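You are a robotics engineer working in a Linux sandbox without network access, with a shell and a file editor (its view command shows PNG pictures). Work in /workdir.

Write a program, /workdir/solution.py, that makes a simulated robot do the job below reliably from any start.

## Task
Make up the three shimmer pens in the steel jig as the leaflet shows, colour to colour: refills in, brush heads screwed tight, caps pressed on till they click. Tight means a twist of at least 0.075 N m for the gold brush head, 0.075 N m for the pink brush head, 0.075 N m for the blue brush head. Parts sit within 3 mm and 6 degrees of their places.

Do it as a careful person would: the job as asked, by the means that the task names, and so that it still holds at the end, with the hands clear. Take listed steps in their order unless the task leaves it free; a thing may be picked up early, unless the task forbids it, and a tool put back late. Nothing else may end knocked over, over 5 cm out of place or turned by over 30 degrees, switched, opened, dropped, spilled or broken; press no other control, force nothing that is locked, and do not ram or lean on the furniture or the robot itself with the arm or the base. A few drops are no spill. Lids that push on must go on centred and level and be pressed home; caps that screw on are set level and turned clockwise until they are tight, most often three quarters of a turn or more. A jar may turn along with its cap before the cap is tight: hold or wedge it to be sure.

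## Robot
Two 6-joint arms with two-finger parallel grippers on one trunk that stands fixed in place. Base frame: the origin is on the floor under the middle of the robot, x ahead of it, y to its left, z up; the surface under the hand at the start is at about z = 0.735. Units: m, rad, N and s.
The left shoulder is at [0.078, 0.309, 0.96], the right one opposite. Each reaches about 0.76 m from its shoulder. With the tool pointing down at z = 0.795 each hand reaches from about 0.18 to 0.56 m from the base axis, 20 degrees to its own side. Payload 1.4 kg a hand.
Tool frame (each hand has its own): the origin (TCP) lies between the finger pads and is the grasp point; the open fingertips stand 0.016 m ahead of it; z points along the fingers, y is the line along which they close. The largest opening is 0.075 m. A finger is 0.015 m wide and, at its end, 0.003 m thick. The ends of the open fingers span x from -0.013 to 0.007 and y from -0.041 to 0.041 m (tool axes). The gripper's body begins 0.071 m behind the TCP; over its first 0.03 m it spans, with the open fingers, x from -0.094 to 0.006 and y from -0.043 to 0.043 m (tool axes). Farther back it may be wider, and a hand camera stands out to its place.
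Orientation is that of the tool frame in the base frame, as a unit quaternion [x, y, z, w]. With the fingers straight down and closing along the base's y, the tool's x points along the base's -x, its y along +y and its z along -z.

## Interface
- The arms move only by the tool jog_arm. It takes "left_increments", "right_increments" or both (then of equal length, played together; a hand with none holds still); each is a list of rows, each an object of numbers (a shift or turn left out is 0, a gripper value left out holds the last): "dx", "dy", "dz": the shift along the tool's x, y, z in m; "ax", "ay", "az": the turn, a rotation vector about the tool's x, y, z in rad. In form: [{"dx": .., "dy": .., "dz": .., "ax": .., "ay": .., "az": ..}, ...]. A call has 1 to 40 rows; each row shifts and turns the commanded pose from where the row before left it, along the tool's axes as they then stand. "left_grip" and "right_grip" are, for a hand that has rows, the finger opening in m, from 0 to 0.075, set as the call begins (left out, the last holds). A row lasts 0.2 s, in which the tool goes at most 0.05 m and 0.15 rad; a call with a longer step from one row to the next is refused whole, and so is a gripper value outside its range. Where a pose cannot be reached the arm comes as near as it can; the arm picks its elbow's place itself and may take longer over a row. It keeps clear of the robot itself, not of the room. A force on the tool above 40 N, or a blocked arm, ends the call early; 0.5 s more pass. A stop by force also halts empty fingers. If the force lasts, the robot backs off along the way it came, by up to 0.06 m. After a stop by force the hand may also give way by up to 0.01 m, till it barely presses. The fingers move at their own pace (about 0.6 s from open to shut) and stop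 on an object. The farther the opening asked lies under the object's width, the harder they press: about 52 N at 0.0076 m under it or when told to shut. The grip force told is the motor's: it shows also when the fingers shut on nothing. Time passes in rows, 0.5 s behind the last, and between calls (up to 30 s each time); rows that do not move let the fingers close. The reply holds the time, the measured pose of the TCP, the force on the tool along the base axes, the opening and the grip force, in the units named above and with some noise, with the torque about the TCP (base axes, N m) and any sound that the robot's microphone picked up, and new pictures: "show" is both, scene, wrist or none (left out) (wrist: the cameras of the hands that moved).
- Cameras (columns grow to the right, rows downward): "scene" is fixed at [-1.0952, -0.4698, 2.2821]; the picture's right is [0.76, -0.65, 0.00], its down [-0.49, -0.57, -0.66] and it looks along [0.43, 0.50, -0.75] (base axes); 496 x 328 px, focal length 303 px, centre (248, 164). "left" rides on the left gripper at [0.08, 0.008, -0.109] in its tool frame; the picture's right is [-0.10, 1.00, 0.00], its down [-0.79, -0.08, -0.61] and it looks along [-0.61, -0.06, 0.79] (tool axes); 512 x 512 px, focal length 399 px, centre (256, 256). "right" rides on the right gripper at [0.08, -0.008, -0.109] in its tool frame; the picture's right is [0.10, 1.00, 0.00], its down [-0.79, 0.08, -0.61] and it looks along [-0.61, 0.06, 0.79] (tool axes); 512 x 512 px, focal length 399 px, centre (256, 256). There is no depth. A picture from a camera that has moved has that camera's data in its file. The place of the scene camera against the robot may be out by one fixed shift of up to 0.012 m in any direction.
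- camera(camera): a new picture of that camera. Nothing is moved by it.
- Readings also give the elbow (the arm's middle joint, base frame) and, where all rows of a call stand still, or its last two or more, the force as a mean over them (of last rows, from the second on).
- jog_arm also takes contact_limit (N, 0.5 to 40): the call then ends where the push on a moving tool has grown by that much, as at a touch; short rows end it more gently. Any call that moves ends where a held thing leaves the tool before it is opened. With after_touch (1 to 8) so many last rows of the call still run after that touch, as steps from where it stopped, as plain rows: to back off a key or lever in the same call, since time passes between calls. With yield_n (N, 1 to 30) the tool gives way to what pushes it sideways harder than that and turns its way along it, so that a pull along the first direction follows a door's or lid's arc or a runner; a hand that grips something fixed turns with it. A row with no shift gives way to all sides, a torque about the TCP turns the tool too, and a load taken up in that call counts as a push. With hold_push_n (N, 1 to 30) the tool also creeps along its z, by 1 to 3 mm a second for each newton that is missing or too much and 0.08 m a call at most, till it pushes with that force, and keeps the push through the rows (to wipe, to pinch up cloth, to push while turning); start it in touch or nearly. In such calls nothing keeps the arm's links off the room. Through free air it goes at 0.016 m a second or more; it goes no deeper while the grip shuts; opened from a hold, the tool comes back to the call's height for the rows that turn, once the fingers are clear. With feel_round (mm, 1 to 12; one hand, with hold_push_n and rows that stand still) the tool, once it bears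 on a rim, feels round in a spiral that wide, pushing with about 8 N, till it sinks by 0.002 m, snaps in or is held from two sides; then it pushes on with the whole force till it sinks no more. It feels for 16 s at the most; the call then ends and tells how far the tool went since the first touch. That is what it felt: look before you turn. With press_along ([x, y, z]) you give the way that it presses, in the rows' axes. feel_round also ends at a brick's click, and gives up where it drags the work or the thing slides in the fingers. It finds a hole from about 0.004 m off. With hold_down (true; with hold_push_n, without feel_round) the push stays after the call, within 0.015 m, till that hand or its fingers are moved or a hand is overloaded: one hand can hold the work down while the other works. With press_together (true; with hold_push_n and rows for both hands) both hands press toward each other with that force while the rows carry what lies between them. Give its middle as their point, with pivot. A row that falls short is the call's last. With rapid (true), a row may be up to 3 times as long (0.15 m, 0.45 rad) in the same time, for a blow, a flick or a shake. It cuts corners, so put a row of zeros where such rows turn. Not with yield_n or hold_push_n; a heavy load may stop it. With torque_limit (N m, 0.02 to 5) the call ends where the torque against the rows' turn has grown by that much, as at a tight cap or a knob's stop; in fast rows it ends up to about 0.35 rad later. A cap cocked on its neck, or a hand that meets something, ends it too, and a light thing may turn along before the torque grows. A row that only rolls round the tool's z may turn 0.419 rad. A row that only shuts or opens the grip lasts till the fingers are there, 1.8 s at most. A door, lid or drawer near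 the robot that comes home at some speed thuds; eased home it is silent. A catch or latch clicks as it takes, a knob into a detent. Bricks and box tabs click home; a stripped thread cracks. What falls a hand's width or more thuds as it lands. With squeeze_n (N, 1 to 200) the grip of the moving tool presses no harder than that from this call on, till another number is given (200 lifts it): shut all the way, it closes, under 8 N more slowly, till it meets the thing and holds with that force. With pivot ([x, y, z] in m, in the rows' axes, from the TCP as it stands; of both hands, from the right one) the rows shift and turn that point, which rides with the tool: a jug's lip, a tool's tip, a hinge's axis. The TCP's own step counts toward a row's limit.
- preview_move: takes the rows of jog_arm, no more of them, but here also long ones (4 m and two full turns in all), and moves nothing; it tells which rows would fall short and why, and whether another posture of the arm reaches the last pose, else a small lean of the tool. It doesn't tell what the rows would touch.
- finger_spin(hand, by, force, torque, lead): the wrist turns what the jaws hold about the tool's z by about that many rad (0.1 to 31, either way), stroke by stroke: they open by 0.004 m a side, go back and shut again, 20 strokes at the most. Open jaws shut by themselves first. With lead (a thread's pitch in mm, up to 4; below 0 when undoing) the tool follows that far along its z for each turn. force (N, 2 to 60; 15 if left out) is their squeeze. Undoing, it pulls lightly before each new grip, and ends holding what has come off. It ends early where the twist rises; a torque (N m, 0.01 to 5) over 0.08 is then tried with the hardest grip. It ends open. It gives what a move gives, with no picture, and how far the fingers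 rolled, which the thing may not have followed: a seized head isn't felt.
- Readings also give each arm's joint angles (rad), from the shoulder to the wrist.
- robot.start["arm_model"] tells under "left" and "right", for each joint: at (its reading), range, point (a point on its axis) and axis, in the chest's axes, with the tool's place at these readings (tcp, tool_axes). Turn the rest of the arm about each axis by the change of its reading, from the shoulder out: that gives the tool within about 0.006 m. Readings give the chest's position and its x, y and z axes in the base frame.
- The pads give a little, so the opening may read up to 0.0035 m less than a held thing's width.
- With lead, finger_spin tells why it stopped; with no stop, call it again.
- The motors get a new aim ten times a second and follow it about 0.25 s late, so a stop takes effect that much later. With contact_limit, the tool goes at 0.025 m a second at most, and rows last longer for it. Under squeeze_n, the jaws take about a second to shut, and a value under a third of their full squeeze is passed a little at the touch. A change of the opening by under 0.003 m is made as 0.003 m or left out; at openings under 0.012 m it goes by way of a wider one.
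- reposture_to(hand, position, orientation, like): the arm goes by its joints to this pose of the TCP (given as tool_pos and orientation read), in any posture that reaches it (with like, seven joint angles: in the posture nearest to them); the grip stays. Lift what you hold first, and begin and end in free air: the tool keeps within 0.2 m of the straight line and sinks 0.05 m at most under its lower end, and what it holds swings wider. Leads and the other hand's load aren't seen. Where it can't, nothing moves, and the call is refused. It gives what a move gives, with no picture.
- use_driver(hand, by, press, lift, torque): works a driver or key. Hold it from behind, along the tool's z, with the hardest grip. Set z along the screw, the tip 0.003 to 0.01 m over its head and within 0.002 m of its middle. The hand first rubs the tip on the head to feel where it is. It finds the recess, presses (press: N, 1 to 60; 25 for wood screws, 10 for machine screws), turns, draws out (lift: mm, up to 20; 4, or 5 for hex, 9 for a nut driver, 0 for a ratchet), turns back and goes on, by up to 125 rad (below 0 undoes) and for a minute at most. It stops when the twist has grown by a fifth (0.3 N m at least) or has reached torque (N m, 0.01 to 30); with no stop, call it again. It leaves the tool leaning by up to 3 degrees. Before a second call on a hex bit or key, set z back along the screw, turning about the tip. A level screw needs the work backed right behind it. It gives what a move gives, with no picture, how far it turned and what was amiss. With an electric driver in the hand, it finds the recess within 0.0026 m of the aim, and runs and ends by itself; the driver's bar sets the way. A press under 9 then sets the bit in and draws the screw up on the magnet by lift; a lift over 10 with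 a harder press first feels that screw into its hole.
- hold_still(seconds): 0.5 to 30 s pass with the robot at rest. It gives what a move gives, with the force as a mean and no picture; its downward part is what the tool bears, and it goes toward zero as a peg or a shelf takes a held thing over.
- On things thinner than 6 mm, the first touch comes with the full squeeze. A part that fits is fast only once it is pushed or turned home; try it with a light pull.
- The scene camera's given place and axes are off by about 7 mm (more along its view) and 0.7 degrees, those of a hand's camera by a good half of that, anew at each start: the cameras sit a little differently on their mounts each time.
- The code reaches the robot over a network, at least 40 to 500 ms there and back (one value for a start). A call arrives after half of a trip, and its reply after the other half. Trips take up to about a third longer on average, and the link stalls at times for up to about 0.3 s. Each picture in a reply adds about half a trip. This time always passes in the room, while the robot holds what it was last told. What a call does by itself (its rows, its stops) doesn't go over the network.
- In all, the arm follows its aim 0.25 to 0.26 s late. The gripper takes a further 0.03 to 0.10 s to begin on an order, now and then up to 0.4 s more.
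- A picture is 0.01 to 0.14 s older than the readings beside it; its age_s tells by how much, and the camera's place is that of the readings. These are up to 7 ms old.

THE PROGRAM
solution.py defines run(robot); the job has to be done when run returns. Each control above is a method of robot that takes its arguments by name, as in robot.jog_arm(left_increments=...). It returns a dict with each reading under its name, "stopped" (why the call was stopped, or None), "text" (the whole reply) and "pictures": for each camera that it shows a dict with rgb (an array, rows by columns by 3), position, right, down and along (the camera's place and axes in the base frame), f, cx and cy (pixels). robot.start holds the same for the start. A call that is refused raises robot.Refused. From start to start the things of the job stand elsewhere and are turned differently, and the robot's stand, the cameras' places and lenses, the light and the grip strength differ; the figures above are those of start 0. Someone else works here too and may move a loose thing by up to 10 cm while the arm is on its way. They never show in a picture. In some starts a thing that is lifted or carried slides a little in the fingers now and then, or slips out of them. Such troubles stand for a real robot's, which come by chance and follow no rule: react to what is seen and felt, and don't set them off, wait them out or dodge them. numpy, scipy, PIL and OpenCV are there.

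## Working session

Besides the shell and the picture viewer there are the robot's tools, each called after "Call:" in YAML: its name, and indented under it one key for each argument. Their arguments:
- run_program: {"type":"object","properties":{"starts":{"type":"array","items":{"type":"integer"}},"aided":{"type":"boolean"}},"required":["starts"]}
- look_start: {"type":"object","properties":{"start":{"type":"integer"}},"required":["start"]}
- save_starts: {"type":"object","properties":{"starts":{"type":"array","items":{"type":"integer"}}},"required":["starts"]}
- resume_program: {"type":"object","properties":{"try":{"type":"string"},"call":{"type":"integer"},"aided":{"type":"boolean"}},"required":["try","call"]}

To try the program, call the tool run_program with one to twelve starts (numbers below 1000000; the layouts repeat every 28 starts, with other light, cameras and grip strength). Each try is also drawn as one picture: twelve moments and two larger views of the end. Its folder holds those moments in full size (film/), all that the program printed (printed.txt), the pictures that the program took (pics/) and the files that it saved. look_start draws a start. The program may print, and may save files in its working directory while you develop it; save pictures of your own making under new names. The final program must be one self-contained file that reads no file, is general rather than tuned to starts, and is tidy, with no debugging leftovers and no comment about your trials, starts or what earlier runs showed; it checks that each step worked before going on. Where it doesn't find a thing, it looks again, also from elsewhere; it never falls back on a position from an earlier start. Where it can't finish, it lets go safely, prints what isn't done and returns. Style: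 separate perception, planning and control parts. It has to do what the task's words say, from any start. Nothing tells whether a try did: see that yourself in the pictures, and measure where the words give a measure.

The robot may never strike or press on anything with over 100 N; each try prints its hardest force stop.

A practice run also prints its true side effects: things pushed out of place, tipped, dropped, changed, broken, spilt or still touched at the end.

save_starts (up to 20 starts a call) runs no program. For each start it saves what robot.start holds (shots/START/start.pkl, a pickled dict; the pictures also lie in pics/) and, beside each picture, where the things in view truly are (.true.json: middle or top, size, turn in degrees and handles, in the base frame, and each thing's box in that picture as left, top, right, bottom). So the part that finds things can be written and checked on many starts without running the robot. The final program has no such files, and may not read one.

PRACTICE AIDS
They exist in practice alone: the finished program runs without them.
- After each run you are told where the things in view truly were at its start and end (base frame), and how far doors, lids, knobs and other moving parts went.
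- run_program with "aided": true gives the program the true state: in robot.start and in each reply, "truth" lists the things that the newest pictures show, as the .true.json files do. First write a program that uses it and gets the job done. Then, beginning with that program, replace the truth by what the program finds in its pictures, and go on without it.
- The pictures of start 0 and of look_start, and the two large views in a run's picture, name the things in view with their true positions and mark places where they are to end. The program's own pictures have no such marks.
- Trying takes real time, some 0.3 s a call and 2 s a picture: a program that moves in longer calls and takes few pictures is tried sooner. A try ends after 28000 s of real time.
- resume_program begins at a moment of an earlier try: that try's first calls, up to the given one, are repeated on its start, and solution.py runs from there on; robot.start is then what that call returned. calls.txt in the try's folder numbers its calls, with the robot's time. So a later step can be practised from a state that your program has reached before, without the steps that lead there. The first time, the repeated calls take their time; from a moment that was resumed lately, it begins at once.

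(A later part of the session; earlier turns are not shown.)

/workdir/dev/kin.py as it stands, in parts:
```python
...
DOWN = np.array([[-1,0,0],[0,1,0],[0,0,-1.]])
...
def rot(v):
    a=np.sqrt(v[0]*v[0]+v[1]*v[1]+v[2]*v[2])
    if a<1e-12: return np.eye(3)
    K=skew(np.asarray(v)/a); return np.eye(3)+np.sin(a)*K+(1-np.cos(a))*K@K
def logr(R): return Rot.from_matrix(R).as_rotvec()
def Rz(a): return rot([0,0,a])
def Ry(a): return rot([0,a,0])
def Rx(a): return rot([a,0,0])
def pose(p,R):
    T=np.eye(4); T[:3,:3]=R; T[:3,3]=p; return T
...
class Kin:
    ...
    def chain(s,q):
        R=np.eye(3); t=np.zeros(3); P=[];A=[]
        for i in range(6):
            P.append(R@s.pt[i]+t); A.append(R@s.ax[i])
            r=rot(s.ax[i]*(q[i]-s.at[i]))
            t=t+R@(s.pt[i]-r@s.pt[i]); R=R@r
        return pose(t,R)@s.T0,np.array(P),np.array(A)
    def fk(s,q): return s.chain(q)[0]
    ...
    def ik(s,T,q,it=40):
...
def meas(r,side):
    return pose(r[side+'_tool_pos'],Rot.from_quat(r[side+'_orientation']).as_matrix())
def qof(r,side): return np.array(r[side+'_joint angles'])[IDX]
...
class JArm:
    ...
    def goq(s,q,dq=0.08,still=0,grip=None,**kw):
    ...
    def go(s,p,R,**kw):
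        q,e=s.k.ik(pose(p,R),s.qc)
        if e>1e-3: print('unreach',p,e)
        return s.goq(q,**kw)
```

View /tmp/m.png

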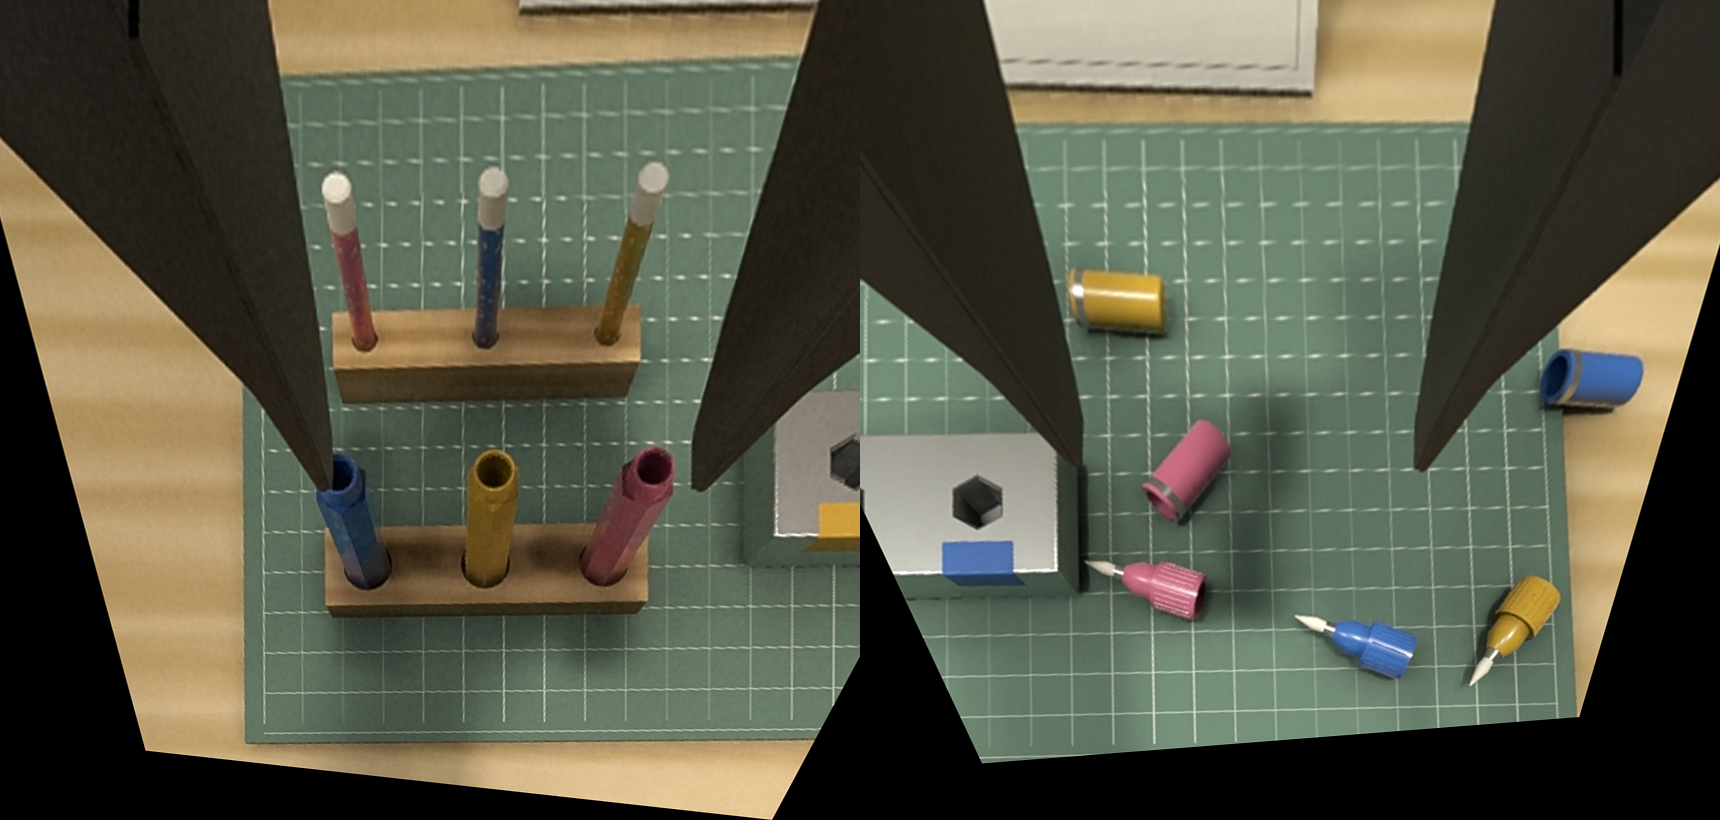

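View /tmp/m2.png

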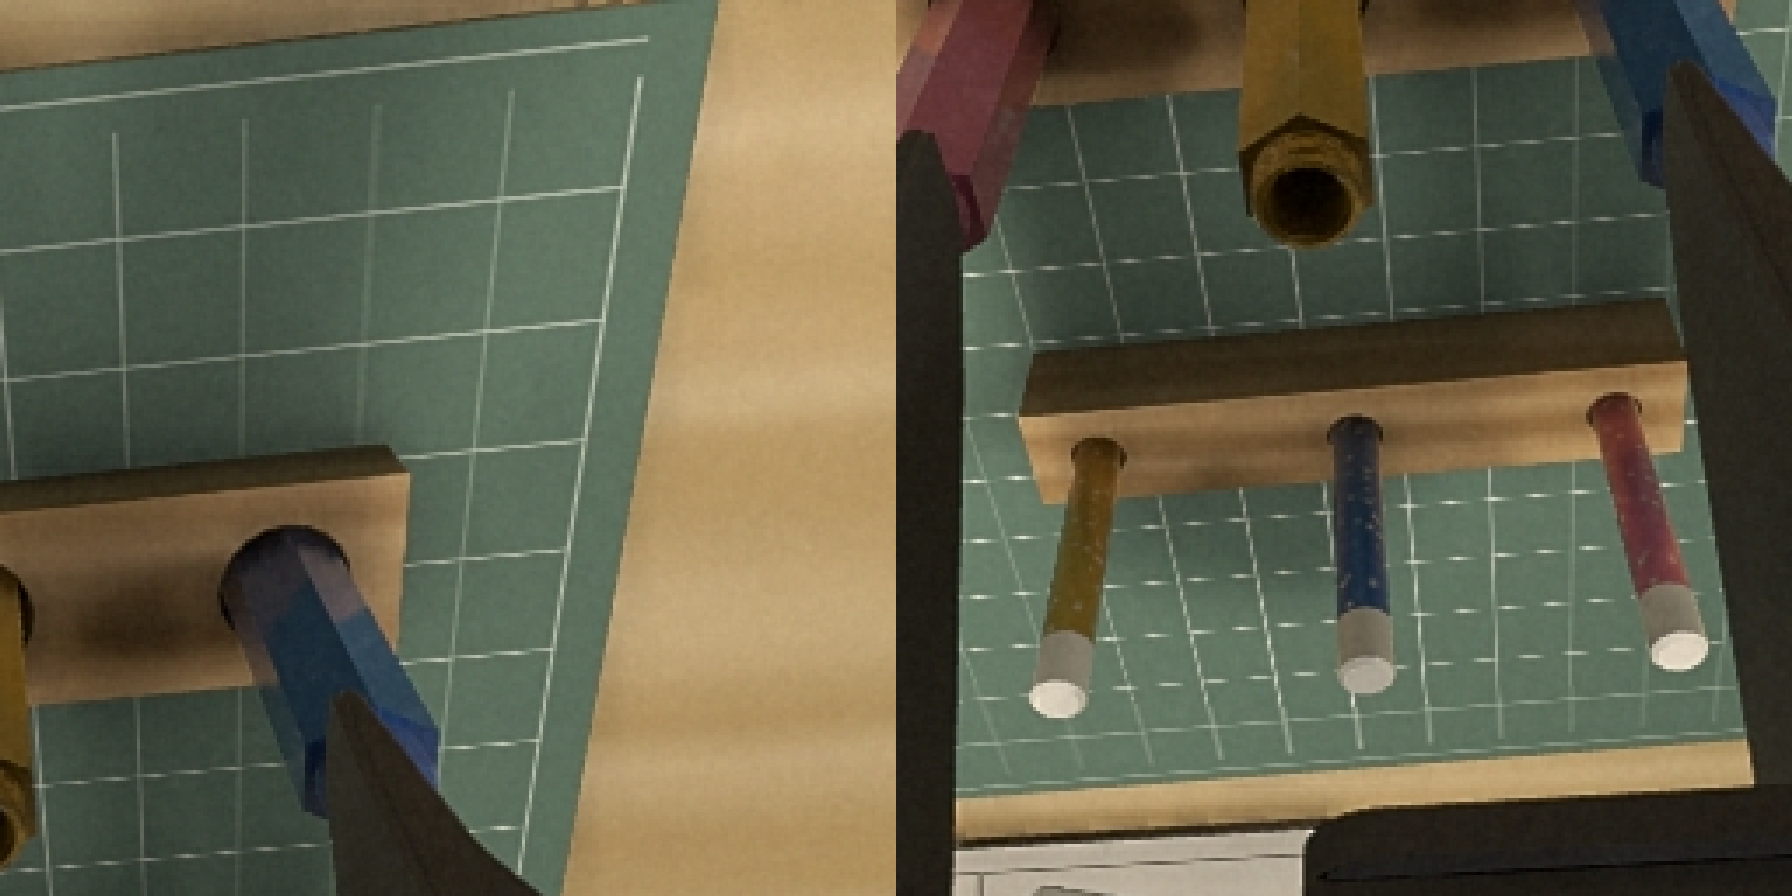

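```bash
cd /workdir; cat > dev/e3.py <<'E'
def tool(az,tilt,side=0.0):
    return Rz(az)@Ry(-tilt)@Rx(side)@DOWN
def run(robot):
    log=[]; shots=[]
    rng=np.random.default_rng(1)
    for side,sg in (('right',-1),('left',1)):
        A=JArm(robot,side,log); home=A.qc.copy()
        n=0
        while n<26:
            p=np.array([rng.uniform(0.36,0.6),sg*rng.uniform(-0.08,0.33),rng.uniform(0.87,0.95)])
            R=tool(rng.uniform(-1.2,1.2)-sg*0.3,rng.uniform(-0.5,0.55),rng.uniform(-0.3,0.3))
            q,e=A.k.ik(pose(p,R),A.qc)
            if e>1e-4 or q[2]<0.5: continue
            cam=p+R@[0.08,0,-0.109]; al=R@[-0.61,0,0.79]
            hit=cam+al*(0.741-cam[2])/al[2]
            if al[2]>-0.3 or not(0.42<hit[0]<0.72 and abs(hit[1])<0.3): continue
            if min(A.k.fk(A.qc+(q-A.qc)*t)[2,3] for t in np.linspace(0,1,10))<0.865: continue
            g=[0.075,0.05,0.03,0.018,0.0][n%5]
            r=A.goq(q,dq=0.12,still=2,grip=g)
            c=robot.camera(camera=side)
            shots.append((side,q,r,c['pictures'][side])); n+=1
        A.goq(home,grip=0.075)
    pickle.dump(dict(start=robot.start,shots=shots),open('log.pkl','wb'))
E
cat dev/kin.py dev/e3.py > solution.py
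```

```text
(no output)
```

Call:
run_program:
  starts: [0,2,5,7]

```text
start 0: the program ran to its end; ended at 165 s after 106 calls; force stops 0; side effects: none; picture: runs/006_start0/film.png
truly, at the start (base frame, m): gold pen barrel middle [0.47, 0.15, 0.783], turned -90.0 degrees; blue pen barrel middle [0.47, 0.205, 0.783], turned -90.0 degrees; gold brush head middle [0.445, -0.37, 0.751], turned -128.0 degrees; pink brush head middle [0.477, -0.198, 0.752], turned 161.0 degrees; blue pen cap middle [0.574, -0.421, 0.749], turned -140.0 degrees; blue t-shirt middle [0.391, -0.806, 0.765], its own corners (two of the hem, then the upper outer ends) [[0.359, -0.818, 0.744], [0.385, -0.825, 0.736], [0.449, -0.893, 0.736], [0.364, -0.707, 0.737]], the middle of its top edge [0.435, -0.79, 0.737], 21% lying open
truly, at the end (base frame, m): gold pen barrel middle [0.47, 0.15, 0.783], turned -90.0 degrees; gold shimmer refill middle [0.57, 0.095, 0.783], turned -90.0 degrees; pink pen barrel middle [0.47, 0.095, 0.783], turned -90.0 degrees; pink shimmer refill middle [0.57, 0.205, 0.783], turned -90.0 degrees; blue pen barrel middle [0.47, 0.205, 0.783], turned -90.0 degrees; blue shimmer refill middle [0.57, 0.15, 0.783], turned -90.0 degrees; gold brush head middle [0.445, -0.37, 0.751], turned -128.0 degrees; pink brush head middle [0.477, -0.198, 0.752], turned 161.0 degrees; pink pen cap middle [0.529, -0.22, 0.752], turned 50.0 degrees; blue pen cap middle [0.574, -0.421, 0.749], turned -140.0 degrees; blue t-shirt middle [0.391, -0.806, 0.765], its own corners (two of the hem, then the upper outer ends) [[0.359, -0.818, 0.744], [0.385, -0.825, 0.736], [0.449, -0.893, 0.736], [0.364, -0.707, 0.737]], the middle of its top edge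 [0.435, -0.79, 0.737], 21% lying open

start 2: the program ran to its end; ended at 180 s after 106 calls; force stops 0; side effects: none; picture: runs/006_start2/film.png
truly, at the start (base frame, m): pink pen barrel middle [0.47, 0.195, 0.783], turned -90.0 degrees; pink shimmer refill middle [0.57, 0.305, 0.783], turned -90.0 degrees; pink pen cap middle [0.634, -0.133, 0.752], turned -139.0 degrees; blue brush head middle [0.383, -0.222, 0.746], turned 69.0 degrees; blue pen cap middle [0.568, -0.321, 0.749], turned -26.0 degrees; blue t-shirt middle [0.391, -0.706, 0.765], its own corners (two of the hem, then the upper outer ends) [[0.359, -0.718, 0.744], [0.385, -0.724, 0.736], [0.45, -0.793, 0.736], [0.364, -0.607, 0.737]], the middle of its top edge [0.435, -0.69, 0.737], 21% lying open
truly, at the end (base frame, m): gold pen barrel middle [0.47, 0.25, 0.783], turned -90.0 degrees; gold shimmer refill middle [0.57, 0.195, 0.783], turned -90.0 degrees; pink pen barrel middle [0.47, 0.195, 0.783], turned -90.0 degrees; pink shimmer refill middle [0.57, 0.305, 0.783], turned -90.0 degrees; blue pen barrel middle [0.47, 0.305, 0.783], turned -90.0 degrees; blue shimmer refill middle [0.57, 0.25, 0.783], turned -90.0 degrees; pink pen cap middle [0.634, -0.133, 0.752], turned -139.0 degrees; blue brush head middle [0.383, -0.222, 0.746], turned 69.0 degrees; blue pen cap middle [0.568, -0.321, 0.749], turned -26.0 degrees; blue t-shirt middle [0.391, -0.706, 0.765], its own corners (two of the hem, then the upper outer ends) [[0.359, -0.718, 0.744], [0.385, -0.724, 0.736], [0.45, -0.793, 0.736], [0.364, -0.607, 0.737]], the middle of its top edge [0.435, -0.69, 0.737], 21% lying open

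start 5: the program ran to its end; ended at 186 s after 106 calls; force stops 0; side effects: none; picture: runs/006_start5/film.png
truly, at the start (base frame, m): gold pen barrel middle [0.47, 0.3, 0.783], turned -90.0 degrees; pink pen barrel middle [0.47, 0.245, 0.783], turned -90.0 degrees; pink shimmer refill middle [0.57, 0.355, 0.783], turned -90.0 degrees; blue pen barrel middle [0.47, 0.355, 0.783], turned -90.0 degrees; blue shimmer refill middle [0.57, 0.3, 0.783], turned -90.0 degrees; gold brush head middle [0.41, -0.28, 0.743], turned -163.0 degrees; gold pen cap middle [0.589, -0.118, 0.751], turned 127.0 degrees; pink brush head middle [0.442, -0.053, 0.752], turned 151.0 degrees; blue brush head middle [0.368, -0.193, 0.745], turned 142.0 degrees; blue pen cap middle [0.638, -0.065, 0.752], turned 155.0 degrees; steel pen jig middle [0.505, 0.08, 0.756], turned -90.0 degrees; green project board middle [0.555, 0.08, 0.749], turned -90.0 degrees
truly, at the end (base frame, m): gold pen barrel middle [0.47, 0.3, 0.783], turned -90.0 degrees; pink pen barrel middle [0.47, 0.245, 0.783], turned -90.0 degrees; pink shimmer refill middle [0.57, 0.355, 0.783], turned -90.0 degrees; blue pen barrel middle [0.47, 0.355, 0.783], turned -90.0 degrees; blue shimmer refill middle [0.57, 0.3, 0.783], turned -90.0 degrees; gold brush head middle [0.41, -0.28, 0.743], turned -163.0 degrees; gold pen cap middle [0.589, -0.118, 0.751], turned 127.0 degrees; pink brush head middle [0.442, -0.053, 0.752], turned 151.0 degrees; blue brush head middle [0.368, -0.193, 0.745], turned 142.0 degrees; blue pen cap middle [0.638, -0.065, 0.752], turned 155.0 degrees; steel pen jig middle [0.505, 0.08, 0.756], turned -90.0 degrees; green project board middle [0.555, 0.08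, 0.749], turned -90.0 degrees

start 7: the program ran to its end; ended at 158 s after 106 calls; force stops 0; side effects: none; picture: runs/006_start7/film.png
truly, at the start (base frame, m): gold pen barrel middle [0.47, 0.2, 0.783], turned -90.0 degrees; pink pen barrel middle [0.47, 0.145, 0.783], turned -90.0 degrees; blue pen barrel middle [0.47, 0.255, 0.783], turned -90.0 degrees; gold brush head middle [0.509, -0.223, 0.752], turned 145.0 degrees; gold pen cap middle [0.65, -0.253, 0.752], turned 166.0 degrees; pink brush head middle [0.41, -0.186, 0.752], turned 87.0 degrees; pink pen cap middle [0.632, -0.192, 0.752], turned 74.0 degrees; blue brush head middle [0.38, -0.292, 0.745], turned -67.0 degrees; blue pen cap middle [0.535, -0.15, 0.752], turned -65.0 degrees; blue t-shirt middle [0.391, -0.756, 0.765], its own corners (two of the hem, then the upper outer ends) [[0.359, -0.768, 0.744], [0.385, -0.774, 0.736], [0.45, -0.843, 0.736], [0.364, -0.657, 0.737]], the middle of its top edge [0.435, -0.74, 0.737], 21% lying open
truly, at the end (base frame, m): gold pen barrel middle [0.47, 0.2, 0.783], turned -90.0 degrees; gold shimmer refill middle [0.57, 0.145, 0.783], turned -90.0 degrees; pink pen barrel middle [0.47, 0.145, 0.783], turned -90.0 degrees; blue pen barrel middle [0.47, 0.255, 0.783], turned -90.0 degrees; blue shimmer refill middle [0.57, 0.2, 0.783], turned -90.0 degrees; gold brush head middle [0.509, -0.223, 0.752], turned 145.0 degrees; gold pen cap middle [0.65, -0.253, 0.752], turned 166.0 degrees; pink brush head middle [0.41, -0.186, 0.752], turned 87.0 degrees; pink pen cap middle [0.632, -0.192, 0.752], turned 74.0 degrees; blue brush head middle [0.38, -0.292, 0.745], turned -67.0 degrees; blue pen cap middle [0.535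, -0.15, 0.752], turned -65.0 degrees; blue t-shirt middle [0.391, -0.756, 0.765], its own corners (two of the hem, then the upper outer ends) [[0.359, -0.768, 0.744], [0.385, -0.774, 0.736], [0.45, -0.843, 0.736], [0.364, -0.657, 0.737]], the middle of its top edge [0.435, -0.74, 0.737], 21% lying open
```

```bash
cd /workdir; cat > dev/grid.py <<'E'
import numpy as np, cv2
from kin import *
PITCH=0.02
def cam_of(pic):
    R=Rot.from_matrix(np.column_stack([pic['right'],pic['down'],pic['along']])).as_matrix()
    return pose(pic['position'],R)
def sample(img,uv):
    uv=np.asarray(uv,np.float32); sh=uv.shape[:-1]
    m=uv.reshape(-1,2); n=len(m); pad=(-n)%512
    m=np.vstack([m,np.zeros((pad,2),np.float32)]).reshape(-1,512,2)
    o=cv2.remap(img,m[...,0]-0.5,m[...,1]-0.5,cv2.INTER_LINEAR,borderMode=cv2.BORDER_REPLICATE)
    return o.reshape((-1,)+img.shape[2:])[:n].reshape(sh+img.shape[2:])
def green(rgb):
    s=rgb.sum(-1)+12
    return ((rgb[...,1]-rgb[...,0])/s>0.035)&((rgb[...,1]-rgb[...,2])/s>0.0)&(s>90)
def ridges(rgb):
    f=rgb.astype(np.float32)
    g=cv2.GaussianBlur(f.mean(2),(0,0),1.1)
    gx=cv2.Sobel(g,-1,1,0,ksize=1)/2; gy=cv2.Sobel(g,-1,0,1,ksize=1)/2
    xx=cv2.Sobel(g,-1,2,0,ksize=1); yy=cv2.Sobel(g,-1,0,2,ksize=1); xy=cv2.Sobel(gx,-1,0,1,ksize=1)/2
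    rt=np.sqrt((xx-yy)**2+4*xy**2); l1=(xx+yy-rt)/2; l2=(xx+yy+rt)/2
    m=(l1<-1.3)&(np.abs(l2)<-0.5*l1); m[:4]=m[-4:]=False; m[:,:4]=m[:,-4:]=False
    v,u=np.nonzero(m)
    a=0.5*np.arctan2(-2*xy[v,u],(yy-xx)[v,u]); n=np.c_[np.cos(a),np.sin(a)]
    t=-(gx[v,u]*n[:,0]+gy[v,u]*n[:,1])/l1[v,u]
    k=(np.abs(t[:,None]*n)<=0.55).all(1)
    uv=(np.c_[u,v]+0.5+t[:,None]*n)[k]; n=n[k]; v,u=v[k],u[k]
    fb=cv2.GaussianBlur(f,(0,0),0.9)
    A,B=sample(fb,uv+3.2*n),sample(fb,uv-3.2*n)
    k=green(A)&green(B)&(np.abs(A.mean(1)-B.mean(1))<0.8*(g[v,u]-(A+B).mean(1)/2)+2)
    J=[cv2.GaussianBlur(np.where(m,c,0).astype(np.float32),(0,0),2.2)[v,u] for c in (yy-xx,-2*xy)]
    a=0.5*np.arctan2(J[1],J[0]); n=np.c_[np.cos(a),np.sin(a)]
    return uv[k],n[k]
def rays(uv,f=399.1): return np.c_[(uv-256)/f,np.ones(len(uv))]
def grid_pose(rgb,C0,origin=(0,0,0),f=399.1,ret=False):
    uv,n=ridges(rgb); origin=np.array(origin)
    if len(uv)<150: return None
    d=rays(uv,f); N=np.cross(d,np.c_[-n[:,1],n[:,0],np.zeros(len(n))]); N/=np.linalg.norm(N,axis=1)[:,None]
    R=C0[:3,:3].copy(); t=C0[:3,3].copy()
    for sc in (0.2,0.12,0.08,0.05,0.04,0.04):
        W=N@R.T; fam=(np.abs(W[:,1])<np.abs(W[:,0])).astype(int)
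        E=np.eye(3)[fam]; r=(W*E).sum(1); J=np.cross(W,E)
        w=1/(1+(r/sc)**2)**2
        R=rot(-np.linalg.solve((J*w[:,None]).T@J+0.3*np.eye(3),(J*w[:,None]).T@r))@R
    D=d@R.T; ok=(np.abs(r)<0.12)&(D[:,2]<-0.15)
    d,n,fam,D,uv=d[ok],n[ok],fam[ok],D[ok],uv[ok]; k=1-fam; i=np.arange(len(k))
    if min((k==0).sum(),(k==1).sum())<30: return None
    a=D[i,k]/-D[:,2]; w=(D[:,2]**2/(D**2).sum(1))**2
    hs=t[2]-origin[2]+np.arange(-0.03,0.03,0.0007)
    Z=np.array([np.exp(2j*np.pi/PITCH*np.outer(hs,a[k==j]))@w[k==j]/w[k==j].sum() for j in (0,1)])
    b=np.abs(Z).sum(0).argmax(); t[2]=hs[b]+origin[2]
    for j in (0,1):
        x=origin[j]-np.angle(Z[j,b])*PITCH/2/np.pi
        t[j]=x+PITCH*np.round((t[j]-x)/PITCH)
    for sc in (4,3,2,1.5,1,0.7,0.5,0.4,0.4,0.4):
        D=d@R.T; s=(origin[2]-t[2])/D[:,2]; X=t+s[:,None]*D
        L=X.copy(); L[i,k]=origin[k]+PITCH*np.round((X[i,k]-origin[k])/PITCH)
        E=np.eye(3)[fam]; M=np.cross(L-t,E); Mc=M@R; nm=np.linalg.norm(Mc[:,:2],axis=1)/f
        r=(M*D).sum(1)/nm
        J=np.c_[-np.cross(E,D),np.cross(D,M)]/nm[:,None]
        w=1/(1+(r/sc)**2)**2
        H=(J*w[:,None]).T@J
        x=-np.linalg.solve(H+np.eye(6)*10,(J*w[:,None]).T@r)
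        t=t+x[:3]; R=rot(x[3:])@R
    inl=np.abs(r)<0.7
    out=dict(C=pose(t,R),n=inl.sum(),frac=inl.mean(),rms=np.sqrt(np.mean(r[inl]**2)),H=H)
    if ret: out.update(uv=uv,r=r,L=L,fam=fam,inl=inl,d=d)
    return out
E
cat > dev/t1.py <<'E'
import sys,time; sys.path.insert(0,'dev')
from grid import *
Y0={0:-0.07,2:0.03,5:0.08,7:-0.02}
for st in (0,2,5,7):
    D=pickle.load(open(f'runs/006_start{st}/log.pkl','rb'))
    out=[]
    for side,q,r,pic in D['shots']:
        C0=cam_of(pic); t0=time.time()
        g=grid_pose(pic['rgb'],C0,(0.395,Y0[st]+0.33,0.741),ret=True)
        out.append(g)
        if g is None: print(st,side,'none'); continue
        if st==0 or g['frac']<0.8: print(st,side,g['n'],'%.2f %.2f'%(g['frac'],g['rms']),np.round((g['C']-C0)[:3,3]*1000,1),np.round(np.degrees(logr(g['C'][:3,:3]@C0[:3,:3].T)),2),np.round(np.sqrt(np.diag(np.linalg.inv(g['H'])))*1000*0.5,2),'%.2f'%(time.time()-t0))
    pickle.dump(out,open(f'/tmp/g{st}.pkl','wb'))
E
python3 dev/t1.py
```

```text
0 right 6829 0.98 0.22 [ -5.3 -14.2   0.6] [-0.62 -2.54 -1.22] [0.06 0.05 0.03 0.16 0.21 0.07] 0.06
0 right 5512 0.98 0.19 [-1.2  5.1 -6.4] [-0.7  -2.03 -1.49] [0.04 0.05 0.04 0.14 0.15 0.08] 0.05
0 right 5286 0.99 0.17 [18.1  3.8 -3.1] [-0.09 -2.18 -1.16] [0.03 0.05 0.05 0.14 0.14 0.1 ] 0.04
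0 right 3510 0.97 0.24 [17.3  7.8 -4. ] [ 0.72 -1.91 -1.66] [0.07 0.09 0.07 0.25 0.24 0.17] 0.03
0 right 5251 0.98 0.21 [ 15.  -12.4  -2.5] [ 0.06 -3.13 -0.92] [0.13 0.08 0.07 0.22 0.41 0.08] 0.04
0 right 5099 0.99 0.17 [16.5  6.3 -1.3] [-0.44 -2.31 -1.24] [0.04 0.05 0.06 0.14 0.18 0.1 ] 0.04
0 right 873 0.20 0.37 [  5.5 -10.3   3.2] [-5.39 -0.85 -1.36] [0.19 0.24 0.19 0.73 0.73 0.3 ] 0.04
0 right 7847 0.99 0.21 [-3.6  6.7 -1.5] [-0.27 -2.3  -1.25] [0.04 0.03 0.03 0.11 0.15 0.06] 0.05
0 right 7158 0.99 0.21 [-1.9  5.4 -5.4] [-0.98 -2.67 -0.9 ] [0.03 0.03 0.03 0.1  0.15 0.06] 0.05
0 right 4215 0.80 0.30 [-2.2 27.  -4.4] [ 0.37 -2.   -1.22] [0.06 0.07 0.08 0.2  0.3  0.12] 0.04
0 right 5401 0.99 0.18 [-2.7  5.3 -0.7] [-1.11 -2.26 -1.13] [0.05 0.05 0.06 0.14 0.19 0.09] 0.04
0 right 4802 0.98 0.17 [15.9  7.  -5.7] [ 0.17 -3.16 -0.94] [0.05 0.06 0.05 0.16 0.2  0.08] 0.04
0 right 3335 0.98 0.17 [-2.2  5.8 -5.8] [-0.62 -2.32 -1.39] [0.05 0.07 0.08 0.24 0.24 0.11] 0.03
0 right 5406 0.99 0.19 [-5.3  6.4 -4.7] [ 0.41 -2.9  -1.41] [0.05 0.06 0.06 0.18 0.2  0.09] 0.04
0 right 5256 0.99 0.19 [-4.9  6.1 -4.1] [ 0.27 -2.78 -1.33] [0.05 0.06 0.06 0.16 0.21 0.1 ] 0.04
0 right 6101 0.98 0.17 [-2.3  3.8 -0.2] [-1.11 -1.79 -1.5 ] [0.04 0.02 0.03 0.11 0.12 0.08] 0.05
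0 right 7648 0.99 0.18 [ 17.6 -15.4  -5.9] [-1.44 -1.34 -0.73] [0.06 0.04 0.03 0.13 0.21 0.05] 0.06
0 right 6564 0.99 0.18 [-1.3  5.8 -5.5] [-0.77 -2.38 -1.42] [0.04 0.04 0.04 0.13 0.17 0.06] 0.05
0 right 7304 0.99 0.20 [ -1.4 -14.8  -7. ] [-1.22 -2.2  -0.85] [0.05 0.04 0.04 0.1  0.16 0.06] 0.06
0 right 5398 0.99 0.17 [-3.1  8.  -6.5] [-0.16 -2.46 -1.21] [0.04 0.06 0.05 0.16 0.17 0.08] 0.04
0 right 5806 0.97 0.19 [-4.8  6.   0.7] [-0.35 -2.32 -1.25] [0.04 0.04 0.05 0.13 0.17 0.08] 0.05
0 right 6497 0.98 0.20 [17.   6.  -4.8] [ 0.16 -2.79 -1.38] [0.03 0.05 0.04 0.12 0.14 0.08] 0.06
0 right 5627 0.99 0.16 [16.8  7.4 -5.8] [-0.55 -2.87 -1.05] [0.04 0.05 0.05 0.16 0.17 0.08] 0.05
0 right 5951 0.98 0.21 [ -5.5 -12.8  -0.4] [-0.21 -2.42 -1.16] [0.07 0.05 0.04 0.18 0.22 0.07] 0.05
0 right 5949 0.99 0.16 [-2.2  6.1 -6. ] [ 0.03 -2.6  -1.4 ] [0.03 0.05 0.04 0.13 0.12 0.09] 0.05
0 right 5829 0.99 0.20 [ 15.9 -13.5   1.2] [-0.44 -1.8  -1.51] [0.05 0.03 0.04 0.13 0.14 0.09] 0.04
0 left 3506 0.85 0.28 [ 5.5  0.7 -0.8] [0.65 1.51 0.03] [0.07 0.07 0.07 0.27 0.23 0.17] 0.04
0 left 4196 0.98 0.25 [  6.1 -19.1   0.7] [1.12 1.31 0.02] [0.1  0.09 0.07 0.27 0.32 0.13] 0.04
0 left 4464 0.98 0.19 [ 3.5  5.1 -5.6] [2.34 0.78 0.18] [0.04 0.06 0.04 0.18 0.18 0.1 ] 0.04
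0 left 6152 0.99 0.19 [  6.1 -16.   -1. ] [1.95 0.75 0.35] [0.05 0.04 0.05 0.12 0.17 0.08] 0.05
0 left 5526 0.96 0.22 [ 4.7  3.9 -2. ] [ 1.92  0.68 -0.2 ] [0.04 0.05 0.05 0.15 0.16 0.09] 0.05
0 left 3660 0.94 0.27 [ 3.7  4.4 -1.7] [1.38 1.41 0.37] [0.05 0.05 0.06 0.17 0.22 0.11] 0.03
0 left 5264 0.97 0.20 [ 4.7  2.1 -0.6] [1.57 1.34 0.54] [0.04 0.03 0.05 0.12 0.15 0.08] 0.05
0 left 3091 0.96 0.26 [ 5.  21.9 -0.9] [ 1.05  1.07 -0.29] [0.08 0.08 0.09 0.23 0.28 0.14] 0.03
0 left 6065 0.99 0.18 [ 21.5 -17.5  -9.3] [2.68 0.52 0.06] [0.06 0.06 0.04 0.15 0.19 0.07] 0.05
0 left 1786 0.36 0.36 [-1.9 11.4 -6.8] [ 0.08 -0.73 -0.34] [0.12 0.12 0.12 0.35 0.52 0.2 ] 0.04
0 left 3751 0.95 0.20 [ 4.7  6.4 -0.3] [2.03 0.76 0.07] [0.03 0.06 0.06 0.19 0.18 0.11] 0.04
0 left 5459 0.97 0.25 [ 4.8 -0.3 -0.8] [1.   1.53 0.25] [0.06 0.04 0.05 0.13 0.16 0.08] 0.04
0 left 4500 0.98 0.22 [  4.3 -14.8  -1.1] [1.86 0.66 0.15] [0.04 0.05 0.05 0.14 0.18 0.09] 0.04
0 left 4955 0.99 0.20 [ 2.3  6.8 -6.3] [2.2  0.72 0.26] [0.06 0.07 0.05 0.19 0.2  0.13] 0.04
0 left 3319 0.95 0.32 [ 7.5 -0.9 -0.8] [ 1.42  0.56 -0.24] [0.12 0.09 0.08 0.29 0.45 0.13] 0.03
0 left 6355 0.99 0.19 [  5.9 -15.8  -1.9] [2.17 0.75 0.27] [0.05 0.04 0.05 0.12 0.15 0.08] 0.05
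0 left 4593 0.98 0.22 [ 4.9  3.6 -1.6] [2.   0.96 0.49] [0.04 0.04 0.05 0.14 0.17 0.11] 0.04
0 left 4591 0.98 0.23 [4.8 2.2 0.4] [1.29 1.16 0.04] [0.07 0.05 0.07 0.13 0.25 0.11] 0.04
0 left 5852 0.98 0.21 [ 5.4 21.7 -0.1] [1.5  1.14 0.36] [0.06 0.04 0.04 0.14 0.18 0.08] 0.05
0 left 4245 0.98 0.19 [  4.5 -16.3  -1.3] [1.55 1.11 0.29] [0.05 0.05 0.07 0.14 0.18 0.1 ] 0.04
0 left 2871 0.67 0.29 [ 3.4  1.4 -2.2] [0.16 1.63 0.39] [0.05 0.08 0.09 0.4  0.2  0.13] 0.04
0 left 4210 0.98 0.21 [ 1.6  6.8 -5.5] [2.23 0.63 0.18] [0.04 0.06 0.06 0.2  0.18 0.12] 0.04
0 left 1480 0.95 0.23 [  6.1 -19.5  -0.7] [ 0.77  1.26 -0.13] [0.14 0.12 0.18 0.48 0.46 0.24] 0.02
0 left 2956 0.96 0.25 [  3.8 -14.2  -2.1] [1.98 0.45 0.1 ] [0.06 0.11 0.11 0.32 0.3  0.16] 0.03
0 left 3341 0.91 0.21 [  7.2 -19.9  -0. ] [ 1.54  0.6  -0.26] [0.1  0.11 0.07 0.38 0.36 0.11] 0.04
0 left 950 0.40 0.36 [-0.8 -8.6 -6.6] [-0.26 -0.63  0.08] [0.18 0.19 0.2  0.65 0.73 0.43] 0.03
2 right 916 0.18 0.37 [-10.8  -6.   25.7] [-5.37 -2.5  -0.56] [0.18 0.18 0.13 0.48 0.57 0.26] 0.04
2 left 694 0.14 0.32 [  5.8  -9.7 -24.2] [-2.43  1.26 -6.48] [0.13 0.1  0.12 0.37 0.52 0.32] 0.04
2 left 2518 0.39 0.31 [-6.9 10.1 -9.5] [ 4.18 -1.04 -6.97] [0.09 0.09 0.1  0.26 0.41 0.14] 0.05
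2 left 1817 0.37 0.37 [ 0.5 -7.2 -6.1] [ 4.26 -0.32 -6.59] [0.08 0.1  0.14 0.32 0.44 0.19] 0.04
5 right 2905 0.46 0.32 [  1.7 -13.2   5.6] [-5.4   5.61  0.31] [0.14 0.12 0.1  0.35 0.52 0.12] 0.04
5 right 1872 0.35 0.38 [-8.  -4.   1.3] [-4.95 -2.07 -0.45] [0.1  0.1  0.16 0.37 0.39 0.2 ] 0.04
5 right 1685 0.23 0.34 [-1.5 11.8 11.2] [1.7  1.35 0.52] [0.1  0.11 0.09 0.31 0.33 0.17] 0.05
5 right 1729 0.65 0.32 [-7.1 15.6 -1.4] [-1.03  3.22  1.7 ] [0.28 0.22 0.34 0.81 0.99 0.38] 0.03
5 left 2306 0.42 0.34 [  9.1   1.9 -10.8] [-1.97  3.67 -2.65] [0.08 0.05 0.08 0.26 0.33 0.16] 0.04
5 left 4998 0.76 0.25 [ 12.  -13.7  -1.2] [ 1.46  4.83 -2.17] [0.05 0.1  0.06 0.31 0.23 0.11] 0.04
5 left 1644 0.38 0.36 [  0.7   9.3 -13.1] [ 0.8   1.5  -2.18] [0.1  0.12 0.14 0.34 0.52 0.23] 0.03
7 right 1030 0.22 0.37 [  1.4 -13.1  20.2] [-9.21  1.13 -2.35] [0.18 0.18 0.1  0.49 0.55 0.28] 0.03
7 right 1034 0.17 0.37 [-1.6 11.6 12.3] [ 2.77  2.68 -1.72] [0.11 0.14 0.11 0.38 0.39 0.23] 0.04
7 right 2271 0.58 0.28 [ 8.6 10.6  9.6] [-2.79  3.08 -2.1 ] [0.66 0.33 0.26 1.1  2.51 0.33] 0.03
7 left 2612 0.43 0.34 [-2.4  7.8 -8.4] [-2.56  0.64  0.13] [0.09 0.09 0.09 0.25 0.38 0.14] 0.05
7 left 2004 0.45 0.32 [  1.9 -14.5 -13.7] [-1.98  1.27 -0.86] [0.09 0.13 0.28 0.52 0.59 0.31] 0.04
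7 left 1534 0.41 0.35 [ -8.5   5.1 -15.1] [-2.21 -0.99  0.26] [0.09 0.1  0.15 0.38 0.47 0.19] 0.03
```

```bash
cd /workdir; python3 - <<'E'
s=open('dev/grid.py').read()
s=s.replace("""    return uv[k],n[k]
def rays""","""    uv,n=uv[k],n[k]
    if len(uv)<50: return uv,n
    i,j=cKDTree(uv).query_pairs(16,output_type='ndarray').T
    i,j=np.r_[i,j],np.r_[j,i]; e=uv[j]-uv[i]; same=np.abs((n[i]*n[j]).sum(1))>0.93
    i,e=i[same],e[same]
    for tol in (2.2,0.9):
        w=np.abs((e*n[i]).sum(1))<tol
        c,sx,sy,xx,yy,xy=[np.bincount(i,w*z,len(uv)) for z in (1.0,e[:,0],e[:,1],e[:,0]**2,e[:,1]**2,e[:,0]*e[:,1])]
        c=c+1; xx=xx-sx*sx/c; yy=yy-sy*sy/c; xy=xy-sx*sy/c
        a=0.5*np.arctan2(2*xy,xx-yy); n=np.c_[-np.sin(a),np.cos(a)]
    k=xx+yy>300
    return uv[k],n[k]
def rays""")
s=s.replace("from kin import *","from kin import *\nfrom scipy.spatial import cKDTree")
s=s.replace("(0.2,0.12,0.08,0.05,0.04,0.04)","(0.2,0.12,0.08,0.05,0.03,0.02,0.015,0.015)").replace("+0.3*np.eye(3)","+0.03*np.eye(3)").replace("np.abs(r)<0.12","np.abs(r)<0.05")
s=s.replace("    inl=np.abs(r)<0.7\n","    inl=np.abs(r)<0.7\n    sh=PITCH*np.round((C0[:2,3]-t[:2])/PITCH); t[:2]+=sh; L[:,:2]+=sh\n")
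open('dev/grid.py','w').write(s)
s=open('dev/t1.py').read().replace("st==0 or ","").replace('<0.8','<0.9')
open('dev/t1.py','w').write(s)
E
python3 dev/t1.py
cat > dev/t2.py <<'E'
import sys,time; sys.path.insert(0,'dev')
from grid import *
for st in (0,2,5,7):
    D=pickle.load(open(f'runs/006_start{st}/log.pkl','rb')); G=pickle.load(open(f'/tmp/g{st}.pkl','rb'))
    for sd in ('right','left'):
        E=np.array([np.r_[(g['C']-cam_of(s[3]))[:3,3]*1000,np.degrees(logr(g['C'][:3,:3]@cam_of(s[3])[:3,:3].T))] for s,g in zip(D['shots'],G) if g and g['frac']>0.85 and s[0]==sd])
        print(st,sd,len(E),np.round(np.median(E,0),1),np.round(E.std(0),1))
        M=np.array([(np.linalg.inv(meas(s[2],sd))@cam_of(s[3]))[:3].ravel() for s in D['shots'] if s[0]==sd])
        if st==0: print(np.round(M.mean(0),4).reshape(3,4),M.std(0).max())
E
python3 dev/t2.py
```

```text
0 right 26 [-2.8  6.1 -4.8 -0.4 -2.3 -1.2] [1.3 1.1 2.7 0.5 0.4 0.2]
[[ 0.0978 -0.7875 -0.6085  0.0813]
 [ 0.9952  0.0776  0.0596 -0.0082]
 [ 0.0002 -0.6114  0.7913 -0.1101]] 0.0016120041679539147
0 left 26 [ 4.7  3.3 -1.   1.6  0.9  0.1] [1.4 2.2 2.3 0.5 0.3 0.2]
[[-0.0968 -0.7867 -0.6097  0.0799]
 [ 0.9953 -0.0759 -0.0601  0.0078]
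 [ 0.001  -0.6126  0.7904 -0.1096]] 0.0012389693570437914
2 right 26 [ 6.7  2.6  0.3  1.4 -3.3 -1.1] [3.5 3.  2.4 0.7 0.4 0.2]
2 left 26 [-5.2  3.  -2.5  4.8  1.1 -6.3] [5.9 4.9 4.9 1.1 1.2 0.7]
5 right 26 [ 6.5  1.3  4.8 -3.9  2.   0.8] [3.6 3.1 3.1 0.6 0.7 0.4]
5 left 26 [-7.8  3.3 -4.3  1.7  4.2 -2. ] [7.3 5.3 2.7 1.  0.5 0.2]
7 right 26 [ 2.  -3.5  7.4 -1.9  2.1 -2.3] [2.3 2.5 1.9 0.7 0.7 0.2]
7 left 26 [ 2.8  1.  -3.8 -1.   1.8  0.4] [3.  2.1 2.2 0.5 0.3 0.3]
```

```bash
cd /workdir; cat > dev/t3.py <<'E'
import sys,time; sys.path.insert(0,'dev')
from grid import *
from scipy.optimize import least_squares
def grav(K,q):
    T,P,A=K.chain(q)
    # point masses: (position, mass, first joint index that does not carry it)
    pts=[((P[1]+P[2])/2,1.2,2),((P[2]+P[3])/2,0.9,3),(P[4],0.45,4),(P[5],0.4,5),(T[:3,3]+T[:3,:3]@[-0.03,0,-0.09],0.7,6)]
    tau=np.zeros(6)
    for p,m,n in pts:
        for i in range(n): tau[i]+=A[i]@np.cross(p-P[i],[0,0,-9.81*m])
    return tau
def xf(x): return pose(x[:3],rot(x[3:]))
for st in (0,2,5,7):
    D=pickle.load(open(f'runs/006_start{st}/log.pkl','rb')); G=pickle.load(open(f'/tmp/g{st}.pkl','rb'))
    for sd in ('right','left'):
        K=Kin(D['start'],sd)
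        S=[(s,g) for s,g in zip(D['shots'],G) if s[0]==sd]
        M0=np.linalg.inv(meas(D['start'],sd))@cam_of(D['start']['pictures'][sd])
        Q=[K.ik(cam_of(s[3])@np.linalg.inv(M0),qof(s[2],sd))[0] for s,g in S]
        Qp=[K.at]+Q[:-1]
        TG=[grav(K,q) for q in Q]
        def res(x,mode):
            o=[]
            for (s,g),q,qp,tg in zip(S,Q,Qp,TG):
                dq=x[:6].copy()
                if 'g' in mode: dq=dq+x[18:24]*tg
                if 'b' in mode: dq=dq+x[24:30]*np.where(np.abs(tg)>0.15,np.sign(tg),-np.sign(q-qp))
                C=K.fk(q+dq)@M0@xf(x[6:12])
                if 'B' in mode:
                    B=pose(K.pt[0],np.eye(3)); C=B@xf(x[12:18])@np.linalg.inv(B)@C
                e=(g['C']-C)[:3,3]; e[:2]-=PITCH*np.round(e[:2]/PITCH)
                o.append(np.r_[e*1000,logr(g['C'][:3,:3]@C[:3,:3].T)*200])
            return np.array(o)
        pr=np.r_[[0.04]*6,[0.004]*3,[0.01]*3,[0.004]*3,[0.01]*3,[0.01]*6,[0.01]*6]
        x=np.zeros(30)
        x=least_squares(lambda x:np.r_[res(x,'')[:,3:].ravel(),x/pr*2],x).x
        for mode in ('','B','g','gb','gbB'):
            x=least_squares(lambda x:np.r_[res(x,mode).ravel(),x/pr*0.7],x,loss='soft_l1').x
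            print(st,sd,mode,np.round(res(x,mode).std(0),2))
        print('  dq',np.round(x[:6]*1e3),'mount',np.round(x[6:12]*1e3,1),'base',np.round(x[12:18]*1e3,1),'\n  g',np.round(x[18:24]*1e3,1),'b',np.round(x[24:30]*1e3,1),'M0',M0[:3,3])
print(np.array(TG).mean(0),np.array(TG).std(0))
E
python3 dev/t3.py
```

```text
0 right  [1.28 1.   1.15 0.93 0.72 0.69]
0 right B [0.57 0.73 0.49 0.57 0.58 0.63]
0 right g [1.28 1.11 0.75 0.86 0.71 0.68]
0 right gb [1.19 1.17 0.71 0.9  0.61 0.54]
0 right gbB [0.49 0.55 0.31 0.28 0.24 0.41]
  dq [  4.   4.   8. -43.  18.  23.] mount [-1.3  1.4  0.6 -1.1 -3.1  0.6] base [ -5.2   2.3  -0.5  -0.6 -16.3   0.2] 
  g [0.  0.6 0.5 5.6 3.7 0.5] b [2.  0.3 0.5 1.4 2.5 1.1] M0 [ 0.0807 -0.0091 -0.1099]
0 left  [0.79 1.51 1.15 0.81 0.67 0.44]
0 left B [0.38 0.7  0.55 0.62 0.57 0.48]
0 left g [0.82 1.49 0.82 0.79 0.47 0.43]
0 left gb [0.77 1.3  0.8  0.7  0.46 0.38]
0 left gbB [0.3  0.48 0.41 0.22 0.26 0.3 ]
  dq [ 4. 15.  8. 17. 13.  2.] mount [ 3.2 -0.1  1.8 -3.4  3.3 -0.4] base [  7.9   0.7  -0.9   1.3 -17.2  -0.3] 
  g [-0.  -0.2  0.4  5.7  8.6  0.5] b [1.6 0.9 0.5 1.9 2.4 0.8] M0 [ 0.0805  0.0077 -0.1095]
2 right  [0.65 1.19 0.55 0.67 0.67 0.62]
2 right B [0.61 0.96 0.47 0.61 0.62 0.6 ]
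2 right g [0.62 1.13 0.55 0.58 0.34 0.6 ]
2 right gb [0.57 0.83 0.53 0.56 0.31 0.41]
2 right gbB [0.55 0.72 0.31 0.26 0.27 0.35]
  dq [ -5.   5. -11. -52.   0.  14.] mount [ 1.4  1.5 -5.8  0.   0.2 -0. ] base [  3.   -0.   -1.9  -0.6 -11.5  -0.3] 
  g [ 0.   0.6 -0.3  8.2  4.5 -0.3] b [ 2.2  0.3 -0.7  0.9  2.8  1.2] M0 [ 0.079  -0.0073 -0.11  ]
2 left  [1.41 2.27 1.71 0.69 0.59 0.51]
2 left B [0.47 0.83 0.54 0.61 0.59 0.54]
2 left g [1.48 1.63 0.89 0.88 0.81 0.46]
2 left gb [1.47 1.55 0.91 0.87 0.71 0.37]
2 left gbB [0.35 0.49 0.44 0.19 0.21 0.32]
  dq [  16.    6.    1.   43.   46. -103.] mount [-1.6 -6.7  2.1  2.9 -0.3  5.6] base [-9.1 -5.2 -3.4 -0.9 -8.5 -1. ] 
  g [ 0.   0.1 -0.2  5.9  6.9  0.9] b [2.2 0.4 0.1 2.2 2.5 1. ] M0 [ 0.0801  0.008  -0.1096]
5 right  [2.04 1.56 1.04 0.85 0.98 0.57]
5 right B [0.54 1.   0.62 0.61 0.7  0.54]
5 right g [1.99 1.69 0.65 0.73 0.9  0.55]
5 right gb [1.88 1.76 0.65 0.75 0.83 0.46]
5 right gbB [0.38 0.71 0.53 0.25 0.31 0.41]
  dq [ 8.  5. -8. 61. 40. -8.] mount [-1.1  0.7 -1.   9.2 -1.7 -0.9] base [-8.4  4.6 -6.1  0.5 -6.7  0.5] 
  g [-0.   0.  -0.2  8.2  3.6 -0.9] b [ 2.6  0.3 -0.5  1.4  2.6  1.3] M0 [ 0.0796 -0.0089 -0.1102]
5 left  [1.14 1.04 0.84 0.64 0.68 0.47]
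5 left B [0.55 0.95 0.59 0.62 0.64 0.54]
5 left g [0.98 1.09 0.6  0.45 0.44 0.44]
5 left gb [0.97 0.84 0.6  0.45 0.32 0.32]
5 left gbB [0.47 0.68 0.41 0.23 0.26 0.37]
  dq [ -5.   4.   3.  77. -15. -37.] mount [-1.9 -1.   6.3  4.6 -1.1  3.5] base [-2.   0.  -5.7  1.7 -8.   0.3] 
  g [-0.   0.2 -1.2  7.3  8.6  0.5] b [2.3 0.2 0.2 2.5 2.3 1.2] M0 [ 0.08    0.0078 -0.1095]
7 right  [1.37 2.5  1.59 0.83 0.98 0.67]
7 right B [0.62 0.92 0.62 0.72 0.81 0.63]
7 right g [1.34 2.43 1.05 0.92 0.65 0.66]
7 right gb [1.35 2.12 1.09 0.87 0.64 0.56]
7 right gbB [0.43 0.79 0.5  0.29 0.38 0.4 ]
  dq [-2. 13. -0. 47.  6. 35.] mount [-1.8  1.4 -6.4  2.  -3.7  1.4] base [ 11.4  -0.9  -4.2  -0.6 -18.4  -0.1] 
  g [-0.   0.   0.2  9.5  3.9 -0.9] b [ 1.6  0.8 -0.   1.4  3.4  2.4] M0 [ 0.0798 -0.0067 -0.1101]
7 left  [0.75 1.4  0.95 0.8  0.64 0.58]
7 left B [0.47 0.73 0.55 0.61 0.59 0.63]
7 left g [0.67 1.39 0.68 0.75 0.44 0.55]
7 left gb [0.62 1.21 0.68 0.69 0.4  0.41]
7 left gbB [0.36 0.55 0.45 0.25 0.25 0.39]
  dq [ -9.  12.   6.  14. -33.   5.] mount [-2.4  0.1  3.9  2.1 -1.4  0.8] base [  6.8   1.6  -2.2  -0.9 -17.    0.6] 
  g [-0.  -0.1  0.3  4.3 10.3  1.6] b [1.7 0.7 0.4 2.6 2.  1.9] M0 [ 0.0803  0.0078 -0.1094]
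[ 0.      9.3156  5.2252  0.3988 -0.017   0.0049] [0.     1.2439 0.3273 0.3118 0.1385 0.0161]
```

```bash
cd /workdir; cat > dev/e4.py <<'E'
def tool(az,tilt,roll=0.0):
    return Rz(az)@Ry(-tilt)@DOWN@Rz(roll)
def run(robot):
    log=[]; shots=[]
    R=JArm(robot,'right',log); L=JArm(robot,'left',log)
    def shot(A):
        c=robot.camera(camera=A.side); shots.append((A.side,A.qc,R.last if R.last['time_s']>L.last['time_s'] else L.last,c['pictures'][A.side]))
    R.go([0.42,-0.16,1.0],tool(1.1,0.8),still=2)
    for roll,g in ((0,0.075),(0,0.02),(-0.5,0.02),(-1.0,0.02),(-1.57,0.02),(-1.57,0.075),(0.8,0.02),(1.57,0.02)):
        L.go([0.47,0.08,0.90],tool(0,0.0,roll),still=3,grip=g); shot(R)
    L.go([0.47,0.08,0.98],tool(0,0.0,0),still=3,grip=0.02); shot(R)
    pickle.dump(dict(start=robot.start,shots=shots),open('log.pkl','wb'))
E
cat dev/kin.py dev/e4.py > solution.py
```

```text
(no output)
```

Call:
run_program:
  starts: [0]

```text
start 0: the program ran to its end; ended at 37 s after 19 calls; force stops 0; side effects: none; picture: runs/007_start0/film.png
truly, at the start (base frame, m): gold pen barrel middle [0.47, 0.15, 0.783], turned -90.0 degrees; blue pen barrel middle [0.47, 0.205, 0.783], turned -90.0 degrees; gold brush head middle [0.445, -0.37, 0.751], turned -128.0 degrees; pink brush head middle [0.477, -0.198, 0.752], turned 161.0 degrees; blue pen cap middle [0.574, -0.421, 0.749], turned -140.0 degrees; blue t-shirt middle [0.391, -0.806, 0.765], its own corners (two of the hem, then the upper outer ends) [[0.359, -0.818, 0.744], [0.385, -0.825, 0.736], [0.449, -0.893, 0.736], [0.364, -0.707, 0.737]], the middle of its top edge [0.435, -0.79, 0.737], 21% lying open
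truly, at the end (base frame, m): gold pen barrel middle [0.47, 0.15, 0.783], turned -90.0 degrees; gold shimmer refill middle [0.57, 0.095, 0.783], turned -90.0 degrees; pink pen barrel middle [0.47, 0.095, 0.783], turned -90.0 degrees; blue pen barrel middle [0.47, 0.205, 0.783], turned -90.0 degrees; blue shimmer refill middle [0.57, 0.15, 0.783], turned -90.0 degrees; steel pen jig middle [0.505, -0.07, 0.756], turned -90.0 degrees; green project board middle [0.555, -0.07, 0.749], turned -90.0 degrees; shimmer pen leaflet middle [0.84, -0.081, 0.868], turned -92.0 degrees
unreach [0.47, 0.08, 0.9] 0.042381542604921045
unreach [0.47, 0.08, 0.9] 0.04238154260492473
unreach [0.47, 0.08, 0.9] 0.04058103633441538
unreach [0.47, 0.08, 0.98] 0.08174343657501312
```

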